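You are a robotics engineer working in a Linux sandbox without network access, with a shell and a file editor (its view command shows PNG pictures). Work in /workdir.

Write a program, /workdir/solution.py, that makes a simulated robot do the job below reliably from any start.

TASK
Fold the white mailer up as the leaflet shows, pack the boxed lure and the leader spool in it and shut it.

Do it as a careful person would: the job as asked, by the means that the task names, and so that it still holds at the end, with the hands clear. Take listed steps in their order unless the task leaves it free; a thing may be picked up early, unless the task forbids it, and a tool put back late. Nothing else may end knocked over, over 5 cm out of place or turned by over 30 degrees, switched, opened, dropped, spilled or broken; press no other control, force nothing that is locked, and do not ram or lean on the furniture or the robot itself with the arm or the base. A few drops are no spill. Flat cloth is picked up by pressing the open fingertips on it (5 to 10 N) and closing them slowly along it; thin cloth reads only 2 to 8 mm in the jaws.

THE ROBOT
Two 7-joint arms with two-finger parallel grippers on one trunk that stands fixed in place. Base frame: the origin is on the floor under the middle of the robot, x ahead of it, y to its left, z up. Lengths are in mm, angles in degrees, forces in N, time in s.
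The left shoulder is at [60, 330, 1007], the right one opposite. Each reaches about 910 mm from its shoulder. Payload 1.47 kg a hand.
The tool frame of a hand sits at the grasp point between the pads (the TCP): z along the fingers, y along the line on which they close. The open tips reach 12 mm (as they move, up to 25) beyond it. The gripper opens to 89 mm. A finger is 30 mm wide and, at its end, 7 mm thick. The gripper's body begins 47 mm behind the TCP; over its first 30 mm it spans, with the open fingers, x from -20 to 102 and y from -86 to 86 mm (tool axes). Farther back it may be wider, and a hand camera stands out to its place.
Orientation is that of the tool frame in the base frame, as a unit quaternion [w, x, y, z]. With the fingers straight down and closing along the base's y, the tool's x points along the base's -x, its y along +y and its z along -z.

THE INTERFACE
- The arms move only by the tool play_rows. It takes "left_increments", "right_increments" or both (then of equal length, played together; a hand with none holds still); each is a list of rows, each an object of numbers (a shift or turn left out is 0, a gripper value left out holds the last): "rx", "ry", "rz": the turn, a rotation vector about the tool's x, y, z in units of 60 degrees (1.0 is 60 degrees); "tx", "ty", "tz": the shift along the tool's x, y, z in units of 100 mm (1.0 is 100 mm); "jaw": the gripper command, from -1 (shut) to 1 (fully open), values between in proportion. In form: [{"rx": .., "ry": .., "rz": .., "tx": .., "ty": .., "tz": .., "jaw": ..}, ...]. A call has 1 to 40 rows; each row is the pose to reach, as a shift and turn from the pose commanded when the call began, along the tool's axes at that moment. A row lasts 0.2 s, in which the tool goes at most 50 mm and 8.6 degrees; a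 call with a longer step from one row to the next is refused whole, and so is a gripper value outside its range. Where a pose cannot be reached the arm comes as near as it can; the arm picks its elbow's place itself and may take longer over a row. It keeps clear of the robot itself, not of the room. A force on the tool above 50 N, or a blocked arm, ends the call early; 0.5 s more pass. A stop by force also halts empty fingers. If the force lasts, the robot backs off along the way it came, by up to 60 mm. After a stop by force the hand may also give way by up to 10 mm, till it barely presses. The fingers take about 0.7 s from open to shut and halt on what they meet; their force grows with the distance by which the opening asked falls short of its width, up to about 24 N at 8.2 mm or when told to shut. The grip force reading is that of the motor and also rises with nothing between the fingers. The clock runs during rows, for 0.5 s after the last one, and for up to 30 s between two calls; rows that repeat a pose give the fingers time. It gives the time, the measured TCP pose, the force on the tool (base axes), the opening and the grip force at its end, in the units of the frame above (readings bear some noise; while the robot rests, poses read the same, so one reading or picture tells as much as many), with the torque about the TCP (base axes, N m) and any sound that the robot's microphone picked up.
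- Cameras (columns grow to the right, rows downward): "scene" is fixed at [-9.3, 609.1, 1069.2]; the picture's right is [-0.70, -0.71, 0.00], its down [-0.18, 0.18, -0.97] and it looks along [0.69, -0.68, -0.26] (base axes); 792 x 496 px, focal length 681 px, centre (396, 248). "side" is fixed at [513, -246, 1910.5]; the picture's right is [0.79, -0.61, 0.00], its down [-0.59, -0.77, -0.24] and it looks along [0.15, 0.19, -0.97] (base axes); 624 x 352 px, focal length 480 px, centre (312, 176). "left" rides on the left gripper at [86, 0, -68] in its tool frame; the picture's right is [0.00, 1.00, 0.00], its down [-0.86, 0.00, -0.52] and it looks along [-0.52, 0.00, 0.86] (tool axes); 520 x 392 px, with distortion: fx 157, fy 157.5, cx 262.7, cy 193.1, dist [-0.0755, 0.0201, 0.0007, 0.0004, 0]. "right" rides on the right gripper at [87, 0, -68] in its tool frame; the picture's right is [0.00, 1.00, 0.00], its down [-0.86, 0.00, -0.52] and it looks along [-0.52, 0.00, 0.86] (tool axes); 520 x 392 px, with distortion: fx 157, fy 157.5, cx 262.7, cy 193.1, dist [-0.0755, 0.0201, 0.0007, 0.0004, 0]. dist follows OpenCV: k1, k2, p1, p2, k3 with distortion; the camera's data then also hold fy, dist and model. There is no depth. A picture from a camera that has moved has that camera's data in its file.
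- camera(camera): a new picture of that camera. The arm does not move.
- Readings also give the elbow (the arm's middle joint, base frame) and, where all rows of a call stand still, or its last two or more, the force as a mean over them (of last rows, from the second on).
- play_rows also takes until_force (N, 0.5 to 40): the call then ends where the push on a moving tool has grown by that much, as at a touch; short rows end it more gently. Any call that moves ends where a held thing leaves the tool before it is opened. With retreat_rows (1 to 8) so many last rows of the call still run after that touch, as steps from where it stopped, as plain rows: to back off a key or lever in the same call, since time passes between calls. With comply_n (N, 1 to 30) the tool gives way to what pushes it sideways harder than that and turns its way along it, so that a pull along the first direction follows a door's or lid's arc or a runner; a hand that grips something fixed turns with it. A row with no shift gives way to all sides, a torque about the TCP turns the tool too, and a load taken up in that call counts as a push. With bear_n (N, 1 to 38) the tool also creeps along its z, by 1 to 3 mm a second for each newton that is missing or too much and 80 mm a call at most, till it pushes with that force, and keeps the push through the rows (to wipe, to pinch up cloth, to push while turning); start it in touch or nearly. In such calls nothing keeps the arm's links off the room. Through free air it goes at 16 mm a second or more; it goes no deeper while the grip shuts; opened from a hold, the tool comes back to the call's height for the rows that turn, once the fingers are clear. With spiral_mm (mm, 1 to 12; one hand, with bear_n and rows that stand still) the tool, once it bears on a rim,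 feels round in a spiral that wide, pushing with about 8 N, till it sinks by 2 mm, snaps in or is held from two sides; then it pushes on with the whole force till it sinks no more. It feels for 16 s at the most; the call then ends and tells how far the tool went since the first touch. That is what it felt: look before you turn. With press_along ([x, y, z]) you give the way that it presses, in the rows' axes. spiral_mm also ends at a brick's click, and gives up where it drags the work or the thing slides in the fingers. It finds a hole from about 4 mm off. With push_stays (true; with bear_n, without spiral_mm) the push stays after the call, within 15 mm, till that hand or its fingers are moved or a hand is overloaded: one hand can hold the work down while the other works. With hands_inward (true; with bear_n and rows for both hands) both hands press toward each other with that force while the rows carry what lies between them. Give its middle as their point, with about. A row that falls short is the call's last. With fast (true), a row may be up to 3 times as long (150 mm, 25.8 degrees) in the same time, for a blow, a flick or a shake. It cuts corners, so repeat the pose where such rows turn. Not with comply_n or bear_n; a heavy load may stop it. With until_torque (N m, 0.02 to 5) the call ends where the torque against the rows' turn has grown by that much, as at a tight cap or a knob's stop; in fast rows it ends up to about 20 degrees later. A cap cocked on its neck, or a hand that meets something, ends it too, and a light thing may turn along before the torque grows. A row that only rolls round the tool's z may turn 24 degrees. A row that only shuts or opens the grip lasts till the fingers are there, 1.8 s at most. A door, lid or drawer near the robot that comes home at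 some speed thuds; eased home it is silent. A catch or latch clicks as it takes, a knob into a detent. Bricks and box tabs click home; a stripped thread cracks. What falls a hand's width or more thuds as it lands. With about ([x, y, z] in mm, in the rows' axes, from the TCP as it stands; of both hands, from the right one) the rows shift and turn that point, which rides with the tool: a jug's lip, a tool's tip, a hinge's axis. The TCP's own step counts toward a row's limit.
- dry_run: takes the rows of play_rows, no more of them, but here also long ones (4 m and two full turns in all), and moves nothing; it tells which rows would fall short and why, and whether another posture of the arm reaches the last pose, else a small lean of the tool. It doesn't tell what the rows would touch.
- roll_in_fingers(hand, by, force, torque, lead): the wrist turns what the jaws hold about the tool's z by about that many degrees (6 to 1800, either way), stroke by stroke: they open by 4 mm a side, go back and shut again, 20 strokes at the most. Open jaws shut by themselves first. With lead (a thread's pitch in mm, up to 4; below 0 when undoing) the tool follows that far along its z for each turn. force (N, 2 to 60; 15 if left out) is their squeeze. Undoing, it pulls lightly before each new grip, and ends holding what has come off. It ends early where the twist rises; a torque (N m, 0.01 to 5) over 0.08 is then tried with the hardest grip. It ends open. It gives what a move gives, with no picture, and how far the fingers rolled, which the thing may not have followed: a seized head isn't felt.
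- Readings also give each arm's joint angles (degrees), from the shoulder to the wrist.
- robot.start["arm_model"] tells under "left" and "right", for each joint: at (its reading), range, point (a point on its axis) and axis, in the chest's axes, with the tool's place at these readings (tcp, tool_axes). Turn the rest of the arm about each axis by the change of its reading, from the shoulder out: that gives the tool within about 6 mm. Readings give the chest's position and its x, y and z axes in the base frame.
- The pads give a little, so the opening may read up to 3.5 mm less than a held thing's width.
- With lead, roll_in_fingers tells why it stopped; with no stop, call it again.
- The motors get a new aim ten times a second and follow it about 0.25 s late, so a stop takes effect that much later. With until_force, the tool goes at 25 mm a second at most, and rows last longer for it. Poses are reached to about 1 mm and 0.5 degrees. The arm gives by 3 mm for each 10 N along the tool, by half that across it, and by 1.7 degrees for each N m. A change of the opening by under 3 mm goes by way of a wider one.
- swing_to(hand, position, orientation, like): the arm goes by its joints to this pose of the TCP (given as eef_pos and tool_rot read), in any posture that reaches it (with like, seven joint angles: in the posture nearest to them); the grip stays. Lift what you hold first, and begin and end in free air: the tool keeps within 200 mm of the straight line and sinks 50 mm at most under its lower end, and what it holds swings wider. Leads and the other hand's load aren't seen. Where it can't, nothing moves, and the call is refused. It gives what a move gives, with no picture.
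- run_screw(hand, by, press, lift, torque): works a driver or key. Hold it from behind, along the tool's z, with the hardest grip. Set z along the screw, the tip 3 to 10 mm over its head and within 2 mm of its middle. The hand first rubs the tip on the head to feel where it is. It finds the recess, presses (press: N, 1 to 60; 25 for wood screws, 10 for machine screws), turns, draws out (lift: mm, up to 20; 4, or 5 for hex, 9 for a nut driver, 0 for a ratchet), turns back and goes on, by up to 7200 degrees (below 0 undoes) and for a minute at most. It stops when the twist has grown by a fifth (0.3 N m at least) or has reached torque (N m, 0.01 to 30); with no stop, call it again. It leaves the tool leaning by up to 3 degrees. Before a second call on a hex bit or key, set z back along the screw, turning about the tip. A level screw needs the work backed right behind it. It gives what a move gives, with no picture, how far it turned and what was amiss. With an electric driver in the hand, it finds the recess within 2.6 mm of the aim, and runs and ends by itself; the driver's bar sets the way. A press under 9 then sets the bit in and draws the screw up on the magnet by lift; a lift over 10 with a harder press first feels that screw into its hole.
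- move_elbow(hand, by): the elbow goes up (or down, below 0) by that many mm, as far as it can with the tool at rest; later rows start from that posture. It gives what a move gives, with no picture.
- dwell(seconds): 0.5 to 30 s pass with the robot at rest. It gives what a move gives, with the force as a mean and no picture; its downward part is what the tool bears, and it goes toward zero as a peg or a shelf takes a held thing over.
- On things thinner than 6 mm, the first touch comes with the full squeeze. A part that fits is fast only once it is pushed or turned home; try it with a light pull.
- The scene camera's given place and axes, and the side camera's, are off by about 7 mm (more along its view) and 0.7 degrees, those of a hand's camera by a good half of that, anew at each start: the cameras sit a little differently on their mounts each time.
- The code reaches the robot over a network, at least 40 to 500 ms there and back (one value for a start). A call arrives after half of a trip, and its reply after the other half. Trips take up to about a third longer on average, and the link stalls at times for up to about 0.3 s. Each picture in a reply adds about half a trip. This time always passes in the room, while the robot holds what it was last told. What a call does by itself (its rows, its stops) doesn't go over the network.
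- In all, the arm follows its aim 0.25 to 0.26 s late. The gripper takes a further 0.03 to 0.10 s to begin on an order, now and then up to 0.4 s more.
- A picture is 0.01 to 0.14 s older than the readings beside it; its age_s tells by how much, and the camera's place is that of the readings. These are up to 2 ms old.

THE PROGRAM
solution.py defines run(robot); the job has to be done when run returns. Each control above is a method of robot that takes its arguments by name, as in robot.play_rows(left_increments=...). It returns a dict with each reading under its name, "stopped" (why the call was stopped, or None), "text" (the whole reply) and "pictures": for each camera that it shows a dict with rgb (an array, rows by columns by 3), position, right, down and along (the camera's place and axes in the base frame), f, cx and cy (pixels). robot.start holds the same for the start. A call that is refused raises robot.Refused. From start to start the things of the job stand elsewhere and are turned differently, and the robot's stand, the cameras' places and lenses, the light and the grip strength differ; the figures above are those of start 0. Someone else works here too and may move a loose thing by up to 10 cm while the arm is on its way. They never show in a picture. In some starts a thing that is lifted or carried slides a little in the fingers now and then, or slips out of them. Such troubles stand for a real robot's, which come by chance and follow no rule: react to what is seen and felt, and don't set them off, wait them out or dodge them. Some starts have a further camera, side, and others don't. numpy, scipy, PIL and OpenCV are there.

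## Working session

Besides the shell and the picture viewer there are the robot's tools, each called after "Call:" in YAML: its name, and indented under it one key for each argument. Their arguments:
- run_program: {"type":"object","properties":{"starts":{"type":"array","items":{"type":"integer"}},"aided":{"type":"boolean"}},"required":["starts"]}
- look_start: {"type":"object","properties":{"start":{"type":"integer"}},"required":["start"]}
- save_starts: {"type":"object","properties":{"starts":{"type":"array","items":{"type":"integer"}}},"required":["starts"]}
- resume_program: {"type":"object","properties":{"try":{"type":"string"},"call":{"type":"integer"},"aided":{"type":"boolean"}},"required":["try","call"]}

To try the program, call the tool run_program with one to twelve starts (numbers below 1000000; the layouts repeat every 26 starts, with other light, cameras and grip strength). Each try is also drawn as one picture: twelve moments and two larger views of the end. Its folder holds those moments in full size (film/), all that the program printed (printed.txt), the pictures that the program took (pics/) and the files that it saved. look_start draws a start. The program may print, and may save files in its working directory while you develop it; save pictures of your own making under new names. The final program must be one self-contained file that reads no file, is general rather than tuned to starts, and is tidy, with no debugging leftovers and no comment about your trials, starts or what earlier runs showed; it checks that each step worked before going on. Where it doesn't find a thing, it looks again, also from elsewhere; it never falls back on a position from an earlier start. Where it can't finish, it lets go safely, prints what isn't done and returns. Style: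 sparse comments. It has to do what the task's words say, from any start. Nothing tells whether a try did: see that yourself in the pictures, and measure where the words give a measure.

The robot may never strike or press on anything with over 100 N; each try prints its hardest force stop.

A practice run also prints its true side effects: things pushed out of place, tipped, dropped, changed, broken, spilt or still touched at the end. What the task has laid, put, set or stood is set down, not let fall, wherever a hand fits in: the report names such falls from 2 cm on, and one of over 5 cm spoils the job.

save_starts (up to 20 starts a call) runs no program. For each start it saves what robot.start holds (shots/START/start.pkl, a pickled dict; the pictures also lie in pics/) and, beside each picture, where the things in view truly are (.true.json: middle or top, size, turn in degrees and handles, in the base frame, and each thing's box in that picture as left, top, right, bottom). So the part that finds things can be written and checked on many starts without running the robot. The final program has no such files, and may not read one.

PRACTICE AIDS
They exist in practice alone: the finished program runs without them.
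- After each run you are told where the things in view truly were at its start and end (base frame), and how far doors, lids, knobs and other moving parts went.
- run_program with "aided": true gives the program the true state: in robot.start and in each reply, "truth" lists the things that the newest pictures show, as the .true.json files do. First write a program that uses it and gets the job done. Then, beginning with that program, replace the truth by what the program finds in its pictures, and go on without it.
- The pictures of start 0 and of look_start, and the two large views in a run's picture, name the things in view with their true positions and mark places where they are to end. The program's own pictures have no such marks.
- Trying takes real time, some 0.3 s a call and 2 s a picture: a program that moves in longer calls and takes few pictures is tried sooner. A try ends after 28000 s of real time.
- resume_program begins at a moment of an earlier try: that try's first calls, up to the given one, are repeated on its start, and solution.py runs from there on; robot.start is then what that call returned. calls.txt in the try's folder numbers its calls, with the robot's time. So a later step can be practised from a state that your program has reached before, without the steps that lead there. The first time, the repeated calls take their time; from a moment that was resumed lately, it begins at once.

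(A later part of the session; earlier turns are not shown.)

```bash
cd /workdir/dev; ls -la; cat mk; cat hk4.py; cat dbg.py
```

```text
total 288
drwxr-xr-x 3 agent agent  4096 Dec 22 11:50 .
drwxr-xr-x 8 agent agent  4096 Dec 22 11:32 ..
-rw-r--r-- 1 agent agent  7187 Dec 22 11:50 bench.py
-rw-r--r-- 1 agent agent  7146 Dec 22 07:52 bench_064.py
-rw-r--r-- 1 agent agent  8633 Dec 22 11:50 core.py
-rw-r--r-- 1 agent agent  8335 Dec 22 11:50 core_064.py
-rw-r--r-- 1 agent agent  7769 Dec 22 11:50 dbg.py
-rw-r--r-- 1 agent agent  1575 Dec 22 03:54 exp.py
-rw-r--r-- 1 agent agent 20914 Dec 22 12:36 fold.py
-rw-r--r-- 1 agent agent 18048 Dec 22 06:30 fold_060.py
-rw-r--r-- 1 agent agent 18393 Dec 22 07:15 fold_063.py
-rw-r--r-- 1 agent agent 18471 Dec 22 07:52 fold_064.py
-rw-r--r-- 1 agent agent  3376 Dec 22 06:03 hk1.py
-rw-r--r-- 1 agent agent  1902 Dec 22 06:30 hk2.py
-rw-r--r-- 1 agent agent  1917 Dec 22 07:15 hk3.py
-rw-r--r-- 1 agent agent  2114 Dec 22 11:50 hk4.py
-rw-r--r-- 1 agent agent   941 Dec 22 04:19 hooks.py
-rw-r--r-- 1 agent agent   941 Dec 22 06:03 hooks_sab.py
-rw-r--r-- 1 agent agent  2913 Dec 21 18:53 kin.py
-rwxr-xr-x 1 agent agent   222 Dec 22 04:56 mk
-rw-r--r-- 1 agent agent 10428 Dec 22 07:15 mock.py
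-rw-r--r-- 1 agent agent  2965 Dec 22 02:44 model.py
drwxr-xr-x 2 agent agent  4096 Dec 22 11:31 old
-rw-r--r-- 1 agent agent  2221 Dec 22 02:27 parts.pkl
-rw-r--r-- 1 agent agent  8129 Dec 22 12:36 ready.py
-rw-r--r-- 1 agent agent  7788 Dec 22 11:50 ready_064.py
-rw-r--r-- 1 agent agent   569 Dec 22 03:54 res.py
-rw-r--r-- 1 agent agent 18853 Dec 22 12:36 see.py
-rw-r--r-- 1 agent agent 17883 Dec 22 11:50 see_064.py
-rw-r--r-- 1 agent agent 14213 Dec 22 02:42 see_v1.py
-rw-r--r-- 1 agent agent   868 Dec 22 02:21 sheet.py
-rw-r--r-- 1 agent agent   680 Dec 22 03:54 st228.py
-rw-r--r-- 1 agent agent  3354 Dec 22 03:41 vt.py
#!/bin/bash
cd /workdir/dev
if [ $# = 0 ]; then cat core.py model.py see.py bench.py ready.py fold.py | grep -v '# DBG' > ../solution.py
else cat core.py model.py see.py bench.py ready.py fold.py "$@" > ../solution.py; fi

_LAY=[(568, 0), (579, -59), (683, -10), (685, 36), (571, 122), (631, 31), (580, 48), (570, 0), (631, -164), (535, -35), (557, 112), (568, -96), (570, 113), (567, 23), (561, -161), (608, 117), (580, -58), (583, -17), (569, -6), (569, 102), (611, -12), (614, 71), (579, 60), (572, 48), (595, 76), (579, 94)]
def _k(s):
    t=s.arms.robot.start['truth']; t=t.get('things',t) if isinstance(t,dict) else t
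    c=[x for x in t if x['name']=='white mailer'][0]['centre']
    return int(np.argmin([np.hypot(c[0]-a,c[1]-b) for a,b in _LAY[12:24]]))
_DROPS={'boxed lure':[[45],[38],[55],[65],[78],[145,85],[130,50],[115,33],[100,22],[90,70],[160,60],[122,42]],
        'leader spool':[[65],[75],[83],[55],[118,62],[108,70],[98,80],[90],[30],[135,68],[72],[113,78]]}
_go0=Bench.go; _S={'n':{},'item':None,'nudges':0}
_put0=Job.put_in
def _put(self,item,*a):
    _S['item']=item; return _put0(self,item,*a)
Job.put_in=_put
def _go(self,h,way,**k):
    if k.get('speed')==20 and len(way)==3 and way[1][1]==165:
        item=_S['item']; n=_S['n'][item.name]=_S['n'].get(item.name,-1)+1; D=_DROPS[item.name][_k(self)]
        if n<len(D):
            p=shifted(way[2],y=D[n]); _S['nudges']=0
            _go0(self,h,way[:2]+[p,shifted(p,w=item.width+10)],speed=20,rest=3)
            _go0(self,h,[shifted(way[2],w=item.width+10),way[2]],speed=20,rest=4)
            log('X',_k(self),'DROP',item.name,D[n],'->',_true(item)); return
    _go0(self,h,way,**k)
Bench.go=_go
_nudge0=Job.nudge
def _nudge(self,h,x,y,by):
    _S['nudges']+=1; item=_S['item']; t=self.arms.robot.T[item.name]
    if _S['nudges']==3 and t['foot_top_z'][1]>803:
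        d=np.sign(by[1]); lean=(np.interp(x, [-46, -28, -10, 4], [12, 3, -5, -10]), 0)
        self.steady(-h); self.reach(h,pose(x,90-60*d,69,lean,90)); self.arms.touch(h,[self.box.pose(pose(x,90+18*d,69,lean,90),h)],6)
        self.rise(h); self.let_go(-h); log('X  PUSHED',_true(item)); return
    _nudge0(self,h,x,y,by)
Job.nudge=_nudge
_rub0=Arms.rub
def _rub(self,h,way,force):
    a=JOB.at(h)[:3]; _rub0(self,h,way,force); log('X  rub',NAME[h][0],a,JOB.at(h)[:3]-[0,0,20])
Arms.rub=_rub


# ======== development only
import pickle, sys, time
np.set_printoptions(precision=1, suppress=True, linewidth=200)
OVERRIDE=False
_log=open('log.txt','w',buffering=1)
def log(*a): _log.write(' '.join(str(x) for x in a)+'\n')
def print(*a): log('PRINT',*a); sys.stdout.write(' '.join(map(str,a))+'\n')
TN={'front wall':'front','back wall':'back','lid':'lid','tuck flap':'tuck'}
SH={'front':'F','back':'B','lid':'L','tuck':'T'}
for _s in ('left','right'):
    for _k,_v,_a in (('front ear','front ear','fe'),('back ear','back ear','be'),('outer wall','outer','o'),('wall top','top','t'),('inner wall','inner','i'),('lid wing','wing','w')):
        TN[_s+' '+_k]=_s+' '+_v; SH[_s+' '+_v]=_s[0]+_a
PARTS={('right inner', 'centre'): [-0.15, -191.21, 1.4], ('right inner', 'pivot'): [-0.32, -161.16, 1.4], ('right top', 'centre'): [-0.12, -158.02, 1.4], ('right top', 'pivot'): [-0.05, -154.37, 1.4], ('right outer', 'centre'): [-0.04, -124.09, 1.4], ('right outer', 'pivot'): [-0.03, -93.28, 1.4], ('right back ear', 'centre'): [88.1, -116.06, 1.4], ('right back ear', 'pivot'): [90.23, -89.94, 1.4], ('right front ear', 'centre'): [-88.26, -116.13, 1.4], ('right front ear', 'pivot'): [-90.54, -89.92, 1.4], ('right wing', 'centre'): [178.08, -104.89, 1.4], ('right wing', 'pivot'): [175.76, -82.1, 1.4], ('back',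 'centre'): [89.55, 0.0, 1.4], ('back', 'pivot'): [58.99, 0.0, 1.4], ('front', 'centre'): [-89.31, 0.0, 1.4], ('front', 'pivot'): [-59.04, 0.0, 1.4], ('lid', 'centre'): [177.17, 0.0, 1.4], ('lid', 'pivot'): [119.79, 0.0, 1.4], ('tuck', 'centre'): [261.46, 0.0, 1.4], ('tuck', 'pivot'): [234.25, 0.0, 1.4], ('left wing', 'centre'): [178.08, 104.89, 1.4], ('left wing', 'pivot'): [175.76, 82.1, 1.4], ('left back ear', 'centre'): [88.1, 116.06, 1.4], ('left back ear', 'pivot'): [90.23, 89.94, 1.4], ('left front ear', 'centre'): [-88.26, 116.13, 1.4], ('left front ear', 'pivot'): [-90.54, 89.92, 1.4], ('left top', 'centre'): [-0.12, 158.02, 1.4], ('left top', 'pivot'): [-0.05, 154.37, 1.4], ('left inner', 'centre'): [-0.15, 191.21, 1.4], ('left inner', 'pivot'): [-0.32, 161.16, 1.4], ('left outer', 'centre'): [-0.04, 124.09, 1.4], ('left outer', 'pivot'): [-0.03, 93.28, 1.4]}
class Spy:
    def __init__(s,r):
        s.r=r; s.start=r.start; s.Refused=r.Refused; s.n=0; s.T={}; s.ang={}; s.shown={}; s.seen=[]; s.take(r.start); s.M=None
    def take(s,rep):
        t=rep.get('truth')
        if t:
            if isinstance(t,dict): t=t.get('things',t)
            s.seen=[x['name'] for x in t]
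            for x in t:
                s.T[x['name']]=x
                k=x['name'][13:]
                if k in TN: s.ang[TN[k]]=x['now']
        return rep
    def __getattr__(s,k):
        def f(**kw):
            s.n+=1; r=s.take(getattr(s.r,k)(**kw))
            if r.get('stopped'): log(f'  [{s.n}] STOP',r['stopped'][:110])
            if r.get('heard'): log(f'  [{s.n}] heard',r['heard'])
            return r
        return f
    def truth(s):
        if 'white mailer' not in s.T: return None
        m=s.T['white mailer']; A=[np.zeros(2)];B=[m['centre'][:2]]; F=folded(s.ang)
        for n in s.seen:
            k=TN.get(n[13:])
            if k:
                for w in('centre','pivot'): A.append((F[k][0]@PARTS[k,w]+F[k][1])[:2]); B.append(s.T[n][w][:2])
        A,B=np.array(A),np.array(B,float); h0=m['yaw']+90
        a,b=A-A.mean(0),B-B.mean(0); I=(a**2).sum()/.33**2*np.radians(1)**2
        h=np.degrees(np.arctan2((a[:,0]*b[:,1]-a[:,1]*b[:,0]).sum(),(a*b).sum())); h=h0+np.clip(wrap(h-h0)*I/(I+1/.29**2),-.5,.5)
        return np.r_[B.mean(0)-turn_z(h)[:2,:2]@A.mean(0),wrap(h)]
JOB=None
def _where():
    f=sys._getframe(2); o=[]
    while f and len(o)<2:
        if f.f_code.co_name not in('move','go','play','_play','run','<lambda>','<listcomp>','work','_look','_w'): o.append(f.f_code.co_name+(f':{f.f_lineno-f.f_code.co_firstlineno}' if not o else ''))
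        f=f.f_back
    return '<'.join(o)
def changes():
    s=JOB.arms.robot; o=[]
    for k,v in s.ang.items():
        if abs(v-s.shown.get(k,0))>1.5: o.append(f'{SH[k]}={v:.0f}'); s.shown[k]=v
    m=s.T.get('white mailer')
    if m:
        M=np.array([*m['centre'],wrap(m['yaw']+90),m['tilt']])
        if s.M is None or np.abs(M-s.M).max()>1.1: o.append('M'+str([int(round(x)) for x in M])); s.M=M
    return o
_play0=Arms.play
def _play(self,plan,**kw):
    why=_play0(self,plan,**kw); w=_where(); c=changes()
    if why and not self.reply['stopped']: log('  SHORT',why[:120])
    if c or not w.startswith(('reach','aside','views_from','rise')):
        log(f'[{self.robot.n}] {w}',*[f"{NAME[h][0]}{self.force(h)}w{self.width(h):.0f}" for h in NAME if h in plan or JOB.holds[h]],*c)
    return why
Arms.play=_play
_view0=Bench.view
def _view(self,h):
    s=self.arms.robot; r={**self.arms.reply,**s.camera(camera=NAME[h])}; pic=dict(r['pictures'][NAME[h]])
    if pic.get('rgb') is not None: pic['rgb']=cv2.imencode('.png',np.ascontiguousarray(pic['rgb']))[1]
    s.last=dict(cam=NAME[h],pic=pic,T=s.T,seen=s.seen,ang=s.ang,state=dict(self.state),where=_where(),bare=None if self.sight.bare is None else np.packbits(self.sight.bare>0),reply={k:v for k,v in r.items() if k not in('pictures','truth','text')})
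    pickle.dump(s.last,open(f'view_{s.n:03d}.pkl','wb'))
    return View(h,r,self.state)
Bench.view=_view
def _err(state):
    t=JOB.arms.robot.truth()
    return None if t is None else np.array([state['x']-t[0],state['y']-t[1],wrap(state['heading']-t[2])])
_track0=Sight.track
def _track(self,view,doubts):
    s=JOB.arms.robot; s.last['doubts']=doubts; pickle.dump(s.last,open(f'view_{s.n:03d}.pkl','wb'))
    t=time.time(); ok=_track0(self,view,doubts); e=_err(self.state)
    log(f'[{s.n}] LOOK {view.name[0]}',ok,f'{self.overlap[0]:.2f} {self.overlap[1]} {time.time()-t:.1f}s','err',e,np.array([self.state[k] for k in PLACE]),
        *[f"{SH[k]}={self.state[k]:.0f}"+(f"/{s.ang[k]:.0f}" if k in s.ang else '') for k in doubts if k in PANELS and (doubts[k]>10 or abs(self.state[k]-s.ang.get(k,self.state[k]))>4)],*changes())
    if OVERRIDE and e is not None:
        if not ok or np.any(abs(e)>[2.5,2.5,1.3]): log('   OVERRIDE place'); self.state.update(zip(PLACE,s.truth())); ok=True
        for k in doubts:
            if k in s.ang and abs(self.state[k]-s.ang[k])>12: log('   OVERRIDE',k); self.state[k]=s.ang[k]
    return ok
Sight.track=_track
_item0=Sight.find_item
def _item(self,view,item,packed=False):
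    f=_item0(self,view,item); t=JOB.arms.robot.T.get(item.name)
    log('   item',item.name,view.name[0],packed,f and f'{f.origin[:2]} {f.heading:.0f}','true',t and (t['centre'],t['yaw']))
    return f
Sight.find_item=_item
def _true(item):
    t=JOB.arms.robot.T.get(item.name)
    return t and f"{JOB.box.local(t['centre'])} yaw {t['yaw']:.0f} tilt {t['tilt']:.0f}"+('' if item.name in JOB.arms.robot.seen else ' OLD')
_col0=Sight.find_colours
def _col(self,view,item):
    f=_col0(self,view,item); log('X  patch',item.name[-5:],view.name[0],*(f or ['None']),'true',_true(item)); return f
Sight.find_colours=_col
def _after(cls,name,say):
    f0=getattr(cls,name)
    def _w(self,*a,**k):
        r=f0(self,*a,**k); log(f'[{JOB.arms.robot.n}] {name.upper()}',say(self,r,*a)); return r
    setattr(cls,name,_w)
_after(Layout,'find_blank',lambda s,r,*a:f"{np.array([s.state[k] for k in PLACE])} err {_err(s.state)}")
_after(Layout,'calibrate',lambda s,r:f"err {_err(s.state)} {np.array([v for k,v in s.state.items() if isinstance(k,tuple)])}")
_after(Layout,'feel_table',lambda s,r,h:f"{s.state['z']:.2f}")
_after(Layout,'survey',lambda s,r:f"edge {s.sight.edge}")
_after(Layout,'berth',lambda s,r,h,item,z:f"{item.name} {r}")
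_init0=Job.__init__
def _init(self,robot):
    global JOB; JOB=self; _init0(self,Spy(robot))
Job.__init__=_init
```

```bash
cd /workdir/dev; cat fold.py
```

```text
# ---------------------------------------------------------------- folding, packing and shutting

SPRUNG, LOCKED = (52, 56, 38), (89.6, 81, 98)  # a side's outer, top and inner creases
TUCKED = 119
LURE_X, SPOOL_X = -13, -22


def on_wall(a, r, hinge):
    """Distance from the middle and height of a point on the outer face of a wall that is raised by a."""
    return hinge + r * cos(a) + CARD / 2 * sin(a), CARD / 2 + r * sin(a) - CARD / 2 * cos(a)


def on_roll(a, r, lean, az, w):
    """The pose with a fingertip r along an upright side's inner wall, when that is bent over by a."""
    y, z = on_wall(90 + a, r, np.interp(a, [70, 120], [91, 88]))
    return pose(np.interp(az, [-180, -90], [-8, -2]), y + 4 * (a < 85) * -cos(az), z + 63, (0, lean), az, w, pad=1, edge=-sin(az))


def on_lid(back, lid, r, d=0):
    """The point r along the lid and d on its inner side, and the lid's axes (along, left, inner side)."""
    R = turn_y(-back - lid)
    return np.array([WALL_X + HEIGHT * cos(back), 0, CARD / 2 + HEIGHT * sin(back)]) + R @ [r, 0, d], R


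class Job(Layout):
    """A crease springs back by about half, so each is bent well past the angle that it is to keep."""

    def fold_front(self, h, _):
        """Bend the wall over till its ears meet the flat sides."""
        def at(a, r=49):
            x, z = on_wall(a, r, WALL_X)
            return pose(-x, 45, z, (-30, 10), -180, edge=-1)
        self.reach(h, at(-22, 90))
        self.go(h, [at(a) for a in span(-25, 45, 7)], speed=8, rest=2)
        self.go(h, [at(a) for a in span(45, 137, 10)], speed=10, rest=8)
        self.go(h, [at(a) for a in span(133, 66, 12)] + [shifted(at(66), x=-25), shifted(at(66), x=-25, z=100)], speed=25)

    def break_back(self, h, attempt):
        """A pad lifts the flat lid's edge by friction, so that a fingertip fits under it afterwards."""
        def at(a, into, twist=0):
            x, y = np.array([WALL_X + 162 * cos(a), 102]) - into * np.array([cos(18), sin(18)])
            return pose(x, y, 162 * sin(a) - .5, turn_z(18)[:2, :2] @ [5, twist], 108, 70, pad=-1)
        into = (6, 8, 5, 10)[attempt]
        self.reach(h, shifted(at(0, -6), z=12), 110)
        self.go(h, [at(0, -6), at(0, -6), at(0, into)], speed=3, rest=2)
        self.go(h, [at(4.5, into), at(4.5, into, 28)], speed=5, turn=5, rest=2)
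        self.go(h, [at(a, into, 28) for a in span(5, 64, 3.5)], speed=11, rest=2)
        off = at(30, -15, 28)
        self.go(h, [at(a, 2, 28) for a in span(64, 30, 6)] + [off, shifted(off, y=90, z=30)], speed=25)

    def flip_back(self, h, _):
        def at(a, out=0):
            r, drop, y = (np.interp(a, [70, 95, 115, 135, 146], v) for v in
                          ([167, 150, 135, 90, 50], [18, 0, 0, 0, 0], [97, 97, 70, 30, 10]))
            return pose(WALL_X + r * cos(a) + out, y, r * sin(a) - drop + 2, (0, 20), 0, edge=-1)
        first = np.clip(self.state['back'] - 3, 14, 17)
        self.go(h, [shifted(at(first, 15), y=90, z=50), shifted(at(first, 15), y=60), at(first, 15)], rest=1)
        self.go(h, [at(a) for a in span(first, 150, 5.5)], speed=25, rest=2)
        self.go(h, [at(166)], speed=4, rest=12)
        self.go(h, [at(175)], speed=2, rest=28)
        self.go(h, [at(a) for a in span(166, 88, 6)] + [at(88, 20), shifted(at(88, 20), y=120)], speed=30)

    def fold_ear(self, h, end):
        """end is 1 for the back wall's ear and -1 for the front wall's."""
        def at(a, gap=0):
            lean = (np.interp(a, [10, 100, 135], [0, -24, -28]), np.interp(a, [60, 135], [40, 32])) if end > 0 else (0, 15)
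            r = np.interp(a, [30, 110], [43, 37])
            normal = np.array([end * cos(a), sin(a), 0])
            clear = np.abs(normal @ axes(pose(0, 0, 0, lean, 90))[:, :2]) @ [15, 6.5] + CARD / 2 + gap
            x, y, _ = [end * (WALL_X + 2 - r * sin(a)), EAR_Y + r * cos(a), 0] + clear * normal
            return pose(x, y, 20, lean, 90)
        first = -40 if end > 0 else -5
        start, off = shifted(at(first), x=22 * end, y=-6 * (end > 0)), shifted(at(60, 20), y=30)
        self.reach(h, shifted(start, y=60 if end > 0 else 0))
        self.go(h, [start] + [at(a) for a in span(first, 145, 14)], speed=12, rest=2)
        self.go(h, [at(a) for a in span(145, 60, 15)] + [at(60, 20), off, shifted(off, z=130)], speed=30)

    def fold_ears(self, h, _):
        for end in (1, -1):
            self.fold_ear(h, end)
        return True

    def break_side(self, h, _):
        """A pad lifts the flat edge by friction till the top crease gives; then the jaws raise the whole side."""
        def walk(a, into, twist=0):
            r = EDGE_Y - SIDE_Y - into
            return pose(-15, SIDE_Y + r * cos(a), r * sin(a) - .5, (twist, 10), 0, 46, pad=1)

        def under(y, z):
            return pose(-15, y, z, (8, 14), 0, 46, pad=1)

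        def lift(a, w=0):
            lean = np.interp(a, [45, 74], [10, -3])
            return pose(-15, SIDE_Y + HEIGHT * cos(a) + 3 + .6 * lean, HEIGHT * sin(a) + 35, (8, lean), 0, w, pad=1)
        self.reach(h, shifted(walk(0, -9), z=12))
        self.go(h, [walk(0, -9), walk(0, -9), walk(0, 5)], speed=3, rest=2)
        self.go(h, [walk(5, 6.5), walk(5, 6.5, 25), walk(12, 7.5, 25), walk(20, 8, 22), walk(28, 9.5, 17)], speed=6, turn=5, rest=2)
        self.go(h, [walk(32, 16, 15), walk(36, 27, 12)], speed=7, rest=2)
        self.go(h, [under(205, 62), under(235, 45), under(230, 10)], speed=14, rest=1)
        self.go(h, [under(214, 10), under(204, 26), under(186, 36)], speed=7, rest=2)
        self.go(h, [lift(4, 22), lift(4)], speed=8, rest=3)
        self.go(h, [lift(a) for a in span(4, 74, 6)], speed=7, rest=2)
        self.go(h, [lift(a) for a in span(74, 36, 8)] + [shifted(lift(36, 30), y=10)] * 2, speed=10)
        self.go(h, [shifted(lift(36, 46), y=28, z=45), shifted(lift(36, 46), y=60, z=60)])

    def start_roll(self, h):
        """A fingertip raises the side and bends its inner wall over the ears, till the jaws straddle both walls."""
        def lift(a):
            return pose(-2, *on_wall(a, 55, SIDE_Y), (0, np.interp(a, [42, 75], [45, 35])), -90, 50, pad=1, edge=1)
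        self.reach(h, shifted(lift(26), y=75, z=8), 110)
        self.go(h, [shifted(lift(26), y=40)] + [lift(a) for a in span(26, 90, 8)], speed=10, rest=2)
        for steps in ([(0, 5, 35, -90, 50), (18, 15, 35, -90, 50), (32, 22, 32, -90, 50), (45, 27, 28, -90, 50)],
                      [(58, 32, 20, -90, 52), (70, 36, 10, -100, 54)], [(82, 41, 8, -180, 58)], [(92, 43, 6, -180, 58)]):
            self.go(h, [on_roll(*step) for step in steps], speed=6, rest=2)

    def resume_roll(self, h):
        """One finger raises a side that has sprung back half rolled; the other then passes over its inner wall."""
        def lift(a, w=89):
            lean, az, gap = (np.interp(a, [55, 90], v) for v in ([4, 14], [-180, -168], [0, 2.5]))
            y, z = on_wall(a, HEIGHT, SIDE_Y)
            return pose(-13, y + gap, z - 7, (0, lean), az, w, pad=-1)
        self.reach(h, shifted(lift(48), y=12))
        self.go(h, [lift(a) for a in span(48, 90, 6)], speed=6, rest=2)
        self.go(h, [lift(90, w) for w in span(89, 54, 7)], rest=2)

    def lock_side(self, h):
        """Roll the inner wall down, squeeze it to the outer one and push its tabs home."""
        def clamp(z, w):
            return pose(-8, SIDE_Y + CARD / 2 - max(w, 9) / 2, z, az=-180, w=w)
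        down = [on_roll(110, 45, 3, -180, 51), on_roll(135, 48, 0, -180, 42), on_roll(155, 54, 0, -180, 31)]
        self.go(h, down, speed=6, rest=2)
        for _ in range(3):
            # The tabs drag on the floor, so the jaws rise as they close.
            for z, w in ((7, 30), (8, 26), (9.5, 22), (11, 18), (12, 14), (13, 9), (14, 0)):
                self.go(h, [clamp(z, w)], speed=2, rest=2)
            if self.arms.width(h) < 13:
                break
            self.go(h, [clamp(14, 36)], rest=2)
        else:
            self.go(h, down[1::-1] + [on_roll(80, 45, 8, -180, 75), shifted(on_roll(60, 45, 4, -180, 89), z=15)], speed=8)
            return self.rise(h)
        for z in (7, 1, -5, -9, -13):
            self.go(h, [clamp(z, 4)], speed=2, rest=3)
            if self.clicked or self.arms.force(h)[2] > 26:
                break
        free = shifted(clamp(8, 0), y=-3, w=30)
        self.go(h, [clamp(8, 4), free, free, shifted(free, z=70)], speed=12, rest=1)
        if not self.clicked:
            self.go(h, [clamp(z, 0) for z in (78, 78, 78, 68, 62, 57)], speed=3, rest=3)
        self.rise(h)

    @property
    def clicked(self):
        return self.arms.sounds.count('click') >= 2

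    def raise_walls(self):
        angle = self.state
        self.work(LEFT, self.on_floor, self.fold_front, {'front': 70}, lambda _: angle['front'] > 50)
        if self.overreach > 15:
            self.let_go(RIGHT)
            self.square_up()
        self.work(LEFT, self.on_floor, self.break_back, {'back': 22, 'lid': 0}, lambda _: angle['back'] > 14)
        self.work(LEFT, self.on_flap, self.flip_back, {'back': 97, 'lid': 0, 'front': 60, 'left back ear': -40, 'right back ear': -40},
                  lambda _: angle['back'] > 65)
        self.draw_box(LEFT, SIDES_X)

    def make_side(self, h):
        angle = self.state
        back, front, outer, top, inner = (f'{NAME[h]} {k}' for k in ('back ear', 'front ear', 'outer', 'top', 'inner'))
        shape = {outer: 33, top: 27, inner: 4}

        def roll(h, _):
            (self.resume_roll if shape[inner] > 30 else self.start_roll)(h)
            shape.update(zip(shape, SPRUNG))
            self.lock_side(h)
            shape.update(zip(shape, LOCKED if self.clicked else SPRUNG))
        self.work(h, self.on_front, self.fold_ears, {back: 77, front: 77, 'back': 88},
                  lambda swept: swept and min(angle[back], angle[front]) > 40)
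        self.work(h, self.on_front, self.break_side, shape, lambda _: angle[outer] > 15)
        self.arms.sounds = ''
        self.work(h, self.on_front, roll, shape, lambda _: self.clicked)
        for crease, value in zip((back, front, *shape), (90, 90, *LOCKED)):
            angle[crease] = value
            del self.slack[crease]

    def pick(self, item):
        """Look from above, look again just before the fingers go down, and grip. Tells the hand."""
        for _ in range(6):
            h = self.park(item)

            def over(z, w=item.width + 30):
                place = self.places[item.name]
                az = 30 + wrap(h * place.heading - 30, 180) if item is LURE else -140
                return pose(*place.origin + [0, 0, z], az=h * az, w=w)
            self.turn_to(h, over(0))
            self.arms.go(h, [over(117), over(67)], speed=35)
            if self.still_there(h, item, 6) and not self.arms.touch(h, [over(40), over(7)], 8):
                self.arms.go(h, [over(7, item.width), over(7, 0)], rest=4)
                if self.carrying(h, item):
                    self.arms.go(h, [over(19, 0)], speed=8)
                    return h
                self.arms.go(h, [over(7)], rest=2)
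            self.rise(h, 117)
        raise Failed(f'the {item.name} cannot be gripped')

    def carrying(self, h, item):
        return abs(self.arms.width(h) - item.width) < 5

    def steady(self, h):
        self.holds[h] = self.on_side
        self.on_side(h, -20, 30, 12)

    def nudge(self, h, x, y, by):
        """A fingertip comes down on the item and draws it along, or pushes it off the wall's top if it lies that high."""
        p = pose(x, y, 115, (np.interp(x, [-46, -28, -10, 4], [12, 3, -5, -10]), 0), 90)
        self.reach(h, p)
        if self.arms.touch(h, [self.box.pose(shifted(p, z=-105), h)], 3):
            self.steady(-h)
            if self.at(h)[2] > HEIGHT + 10:
                before, past = (shifted(p, y=EAR_Y - y + d * np.sign(by[1]), z=-46) for d in (-60, 18))
                self.go(h, [p, shifted(before, z=46), before], speed=15)
                self.arms.touch(h, [self.box.pose(past, h)], 6)
            else:
                self.arms.rub(h, [self.box.pose(shifted(self.at(h), *by), h)], 7)
        self.go(h, [shifted(self.at(h), z=50), pose(-30, 90, 200, (0, 10), 90)])
        self.let_go(-h)
        self.stand_by(-h)
        # A call that ends by touch takes the load off the holding hand too.
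        self.arms.settle(-h)

    def look_in(self, h, item):
        self.reach(h, LOOK_IN)
        views = self.view(h), self.look(h)
        patches = [self.sight.find_colours(view, item) for view in views]
        return patches[0] or patches[1] or self.sight.find_colours(self.look(-h), item)

    def clear_of_walls(self, h, item, to):
        """Draw the item away from a wall that it lies on or too near for the lid's flaps. Tells its x if it lies inside."""
        for leeway in range(8):
            patch = self.look_in(h, item)
            if not patch:
                return None
            (x, y), (_, half) = patch
            side, y = LEFT if y > 0 else RIGHT, abs(y)
            if abs(x) > WALL_X or y - half > SIDE_Y + 15:
                return None
            if y > EAR_Y:
                self.nudge(side, min(x, 10), SIDE_Y + 22, (0, 55))
            elif y + half > WING_Y - 15 + leeway or x < to - 5 - leeway:
                self.nudge(side, min(x, 14), min(y + half - 18, 68), (max(to - x, 0), -y))
            else:
                return x
        raise Failed(f'the {item.name} cannot be moved off the wall')

    def put_in(self, item, x, z, az):
        """Carry the item low beside the box and lower it in by feel. Tells the hand and where the item then lies."""
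        way = [pose(x, 200, 19, az=np.clip(az, -140, 90)), pose(x, 165, 90, az=az), pose(x, 0, 90, az=az)]
        for _ in range(4):
            h = self.pick(item)
            self.look(-h)
            self.go(h, way, speed=20)
            if self.carrying(h, item):
                self.arms.touch(h, [self.box.pose(pose(x, 0, z, az=az), h)], 8)
            landed = self.carrying(h, item) and self.at(h)[2] < 40
            if self.carrying(h, item) and not landed:
                self.go(h, way[::-1] + [shifted(way[0], y=40, z=-11)], speed=15)
            p = shifted(self.at(h), w=item.width + 9)
            self.go(h, [p], rest=3)
            self.go(h, [shifted(p, z=25), shifted(p, x=-25, z=100)], speed=12)
            seen = self.clear_of_walls(h, item, x)
            if seen is not None or landed:
                return h, seen
            self.find(item)
        raise Failed(f'the {item.name} cannot be put in')

    def push_back(self, h):
        """A fingertip slides the lure to the back wall, where the hand itself has no room."""
        self.steady(-h)
        self.reach(h, pose(-40, 0, 50, (12, 0), 90))
        self.go(h, [pose(-47, 0, 26, (12, 0), 90), pose(-46, 0, 14, (12, 0), 90)], speed=5, rest=2)
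        self.go(h, [pose(-28, 0, 12, (3, 0), 90), pose(-10, 0, 12, (-5, 0), 90), pose(4, 0, 13, (-10, 0), 90)], speed=6, rest=2)
        self.go(h, [pose(-5, 0, 16, (-8, 0), 90), pose(-10, 0, 110, (-8, 0), 90), pose(-30, 90, 200, (0, 10), 90)])
        self.let_go(-h)

    def pack_lure(self):
        for h in NAME:
            self.let_go(h)
            self.stand_by(h)
        h, seen = self.put_in(LURE, LURE_X, 19, 90)
        for _ in range(2):
            if seen is None or seen < 28:
                self.push_back(h)
                seen = self.clear_of_walls(h, LURE, LURE_X)

    def pack_spool(self):
        h, _ = self.put_in(SPOOL, SPOOL_X, 11, -180)
        self.clear_of_walls(h, LURE, LURE_X)

    def break_tuck(self, h, _):
        """Tells whether the flap was still in the jaws when it was bent farthest."""
        def grip(a, w=0):
            crease, R = on_lid(86, -min(a / 8, 8), TUCK_X - LID_X)
            R = R @ turn_y(-a)
            return oriented(crease + R @ [17, 35, 0], R @ turn_y(90) @ axes(pose(0, 0, 0, (0, 42), 90)), 90, w)
        self.reach(h, shifted(grip(0, 50), y=110, z=12), 200)
        self.go(h, [grip(0, 50), grip(0)], speed=15, rest=3)
        self.go(h, [grip(a) for a in span(0, 104, 5)], turn=6, rest=2)
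        bent, off = self.pinching(h), backed(grip(58, 40), 70)
        self.go(h, [grip(a) for a in span(104, 58, 6)] + [grip(58, 40)] * 2 + [off, shifted(off, y=80)], speed=20)
        return bent

    def fold_wing(self, h, _):
        """The lid gives way, so the finger's way is wider than the wing's arc. Tells whether the jaws shut on both."""
        def at(x, y, w=60):
            return pose(x, y, 122, (0, 45), 90, w, pad=1, edge=-1)
        self.reach(h, shifted(at(100, 118), y=45, z=20), 190)
        self.go(h, [at(100, 118), at(80, 118), at(42, 118), at(26, 108), at(20, 95), at(24, 82), at(30, 66, 55),
                    at(42, 52, 40), at(54, 45, 24), at(62, 44, 8)], speed=7, rest=2)
        self.go(h, [at(66, 44, 0)], rest=25)
        flat = self.arms.width(h) > 4.5
        self.go(h, [at(40, 52, 50), at(28, 70, 65), at(22, 95, 70), at(15, 115, 70), shifted(at(15, 155, 70), z=40)], speed=20)
        return flat

    def tuck_in(self, h, end):
        def on_tuck(lid, tuck, r, gap=0):
            crease, R = on_lid(90, lid, TUCK_X - LID_X)
            place = crease + R @ turn_y(-tuck) @ [r, 0, -CARD / 2 - gap]
            return pose(*(place + [np.interp(lid + tuck, [75, 100], [6, 0]), 0, 0]), (-8, 0), 90, 60, pad=1)

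        def across(lid, deeper):
            """One fingertip holds the tuck flap bent, the other lies on the lid."""
            p = on_tuck(lid, np.interp(lid, [4, 25, 66, 78], [112, TUCKED, TUCKED, 104]), np.interp(lid, [35, 60, 78], [38, 31, 20]))
            hinge, R = on_lid(90, lid, 0, -CARD / 2)
            return shifted(p, x=deeper, w=(hinge - p[:3]) @ R[:, 2] / (np.array([cos(8), 0, sin(8)]) @ R[:, 2]))
        lid = np.clip(self.state['lid'] - 6, 0, 44)
        self.reach(h, shifted(on_tuck(lid - 4, 42, 44, 14), y=110), 230)
        self.go(h, [on_tuck(lid - 4, 42, 44, 14)])
        self.go(h, [on_tuck(lid + np.interp(a, [48, 70, 112], [-3, 0, 4]), a, np.interp(a, [48, 70, 112], [44, 43, 38]))
                    for a in span(48, 112, 3.6)], speed=6, rest=2)
        for deeper in (0, 4, 8):
            self.go(h, [across(a, deeper) for a in span(lid + 4, 69, 3)], speed=6, rest=2)
            if self.arms.force(h)[2] < 9:
                break
            lid = 40
            self.go(h, [across(a, deeper) for a in span(69, 44, 3)], speed=6)
        self.go(h, [across(a, deeper) for a in span(69, 78, 3)], speed=6, rest=2)
        p = across(78, deeper)
        self.go(h, [shifted(p, x=-3, z=4, w=p[6] + 3), end], speed=7, rest=2)

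    def shut(self, h, _):
        """Tells whether the lid was felt to go right down."""
        way = [pose(*on_lid(90, a, a - 16, -CARD / 2)[0], (0, 0), 90, 89, pad=-1) for a in span(76, 93, 3)]
        (self.tuck_in if self.state['lid'] < 72 else self.reach)(h, way[0])
        self.go(h, way, speed=4, rest=2)
        self.arms.press(h, 12)
        height = self.arms.measured(h, self.arms.aim[h])[2] - self.state['z']
        self.felt_lid = height  # DBG
        self.let_go(-h)
        self.rise(h)
        return height < HEIGHT + CARD + 4

    def close(self):
        angle = self.state
        self.draw_box(LEFT, LID_WORK_X)
        self.work(RIGHT, self.on_front, self.fold_wing, {'right wing': 102}, bool)
        self.work(LEFT, self.on_front, self.break_tuck, {'tuck': 52}, bool)
        self.work(LEFT, self.on_front, self.fold_wing, {'left wing': 102}, bool)
        self.work(RIGHT, self.on_side, self.shut, {'lid': 90, 'tuck': 88},
                  lambda down: down and angle['lid'] > 80 and angle['tuck'] > 72)
        self.stand_by(LEFT)

    def give_up(self):
        """Set down what a hand still carries, then clear both hands."""
        for h in NAME:
            if self.arms.aim[h][6] == 0 and self.arms.width(h) > 30:
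                with suppress(Failed):
                    self.arms.touch(h, [shifted(self.arms.aim[h], z=7 - self.at(h)[2])], 5)
                    self.arms.go(h, [shifted(self.arms.aim[h], w=self.arms.width(h) + 10)], rest=3)
        with suppress(Failed):
            self.back_off()


def run(robot):
    job = Job(robot)
    steps = [('lay out the work', job.lay_out),
             ('raise the front and back walls', job.raise_walls),
             ('fold the right side', lambda: job.make_side(RIGHT)),
             ('fold the left side', lambda: job.make_side(LEFT)),
             ('pack the boxed lure', job.pack_lure),
             ('pack the leader spool', job.pack_spool),
             ('shut the lid', job.close)]
    for k, (_, step) in enumerate(steps):
        try:
            step()
        except Failed as problem:
            job.give_up()
            print(f'Stopped: {problem}. Not done: ' + ', '.join(name for name, _ in steps[k:]) + '.')
            return
    print('The mailer is folded, packed and shut.')
```

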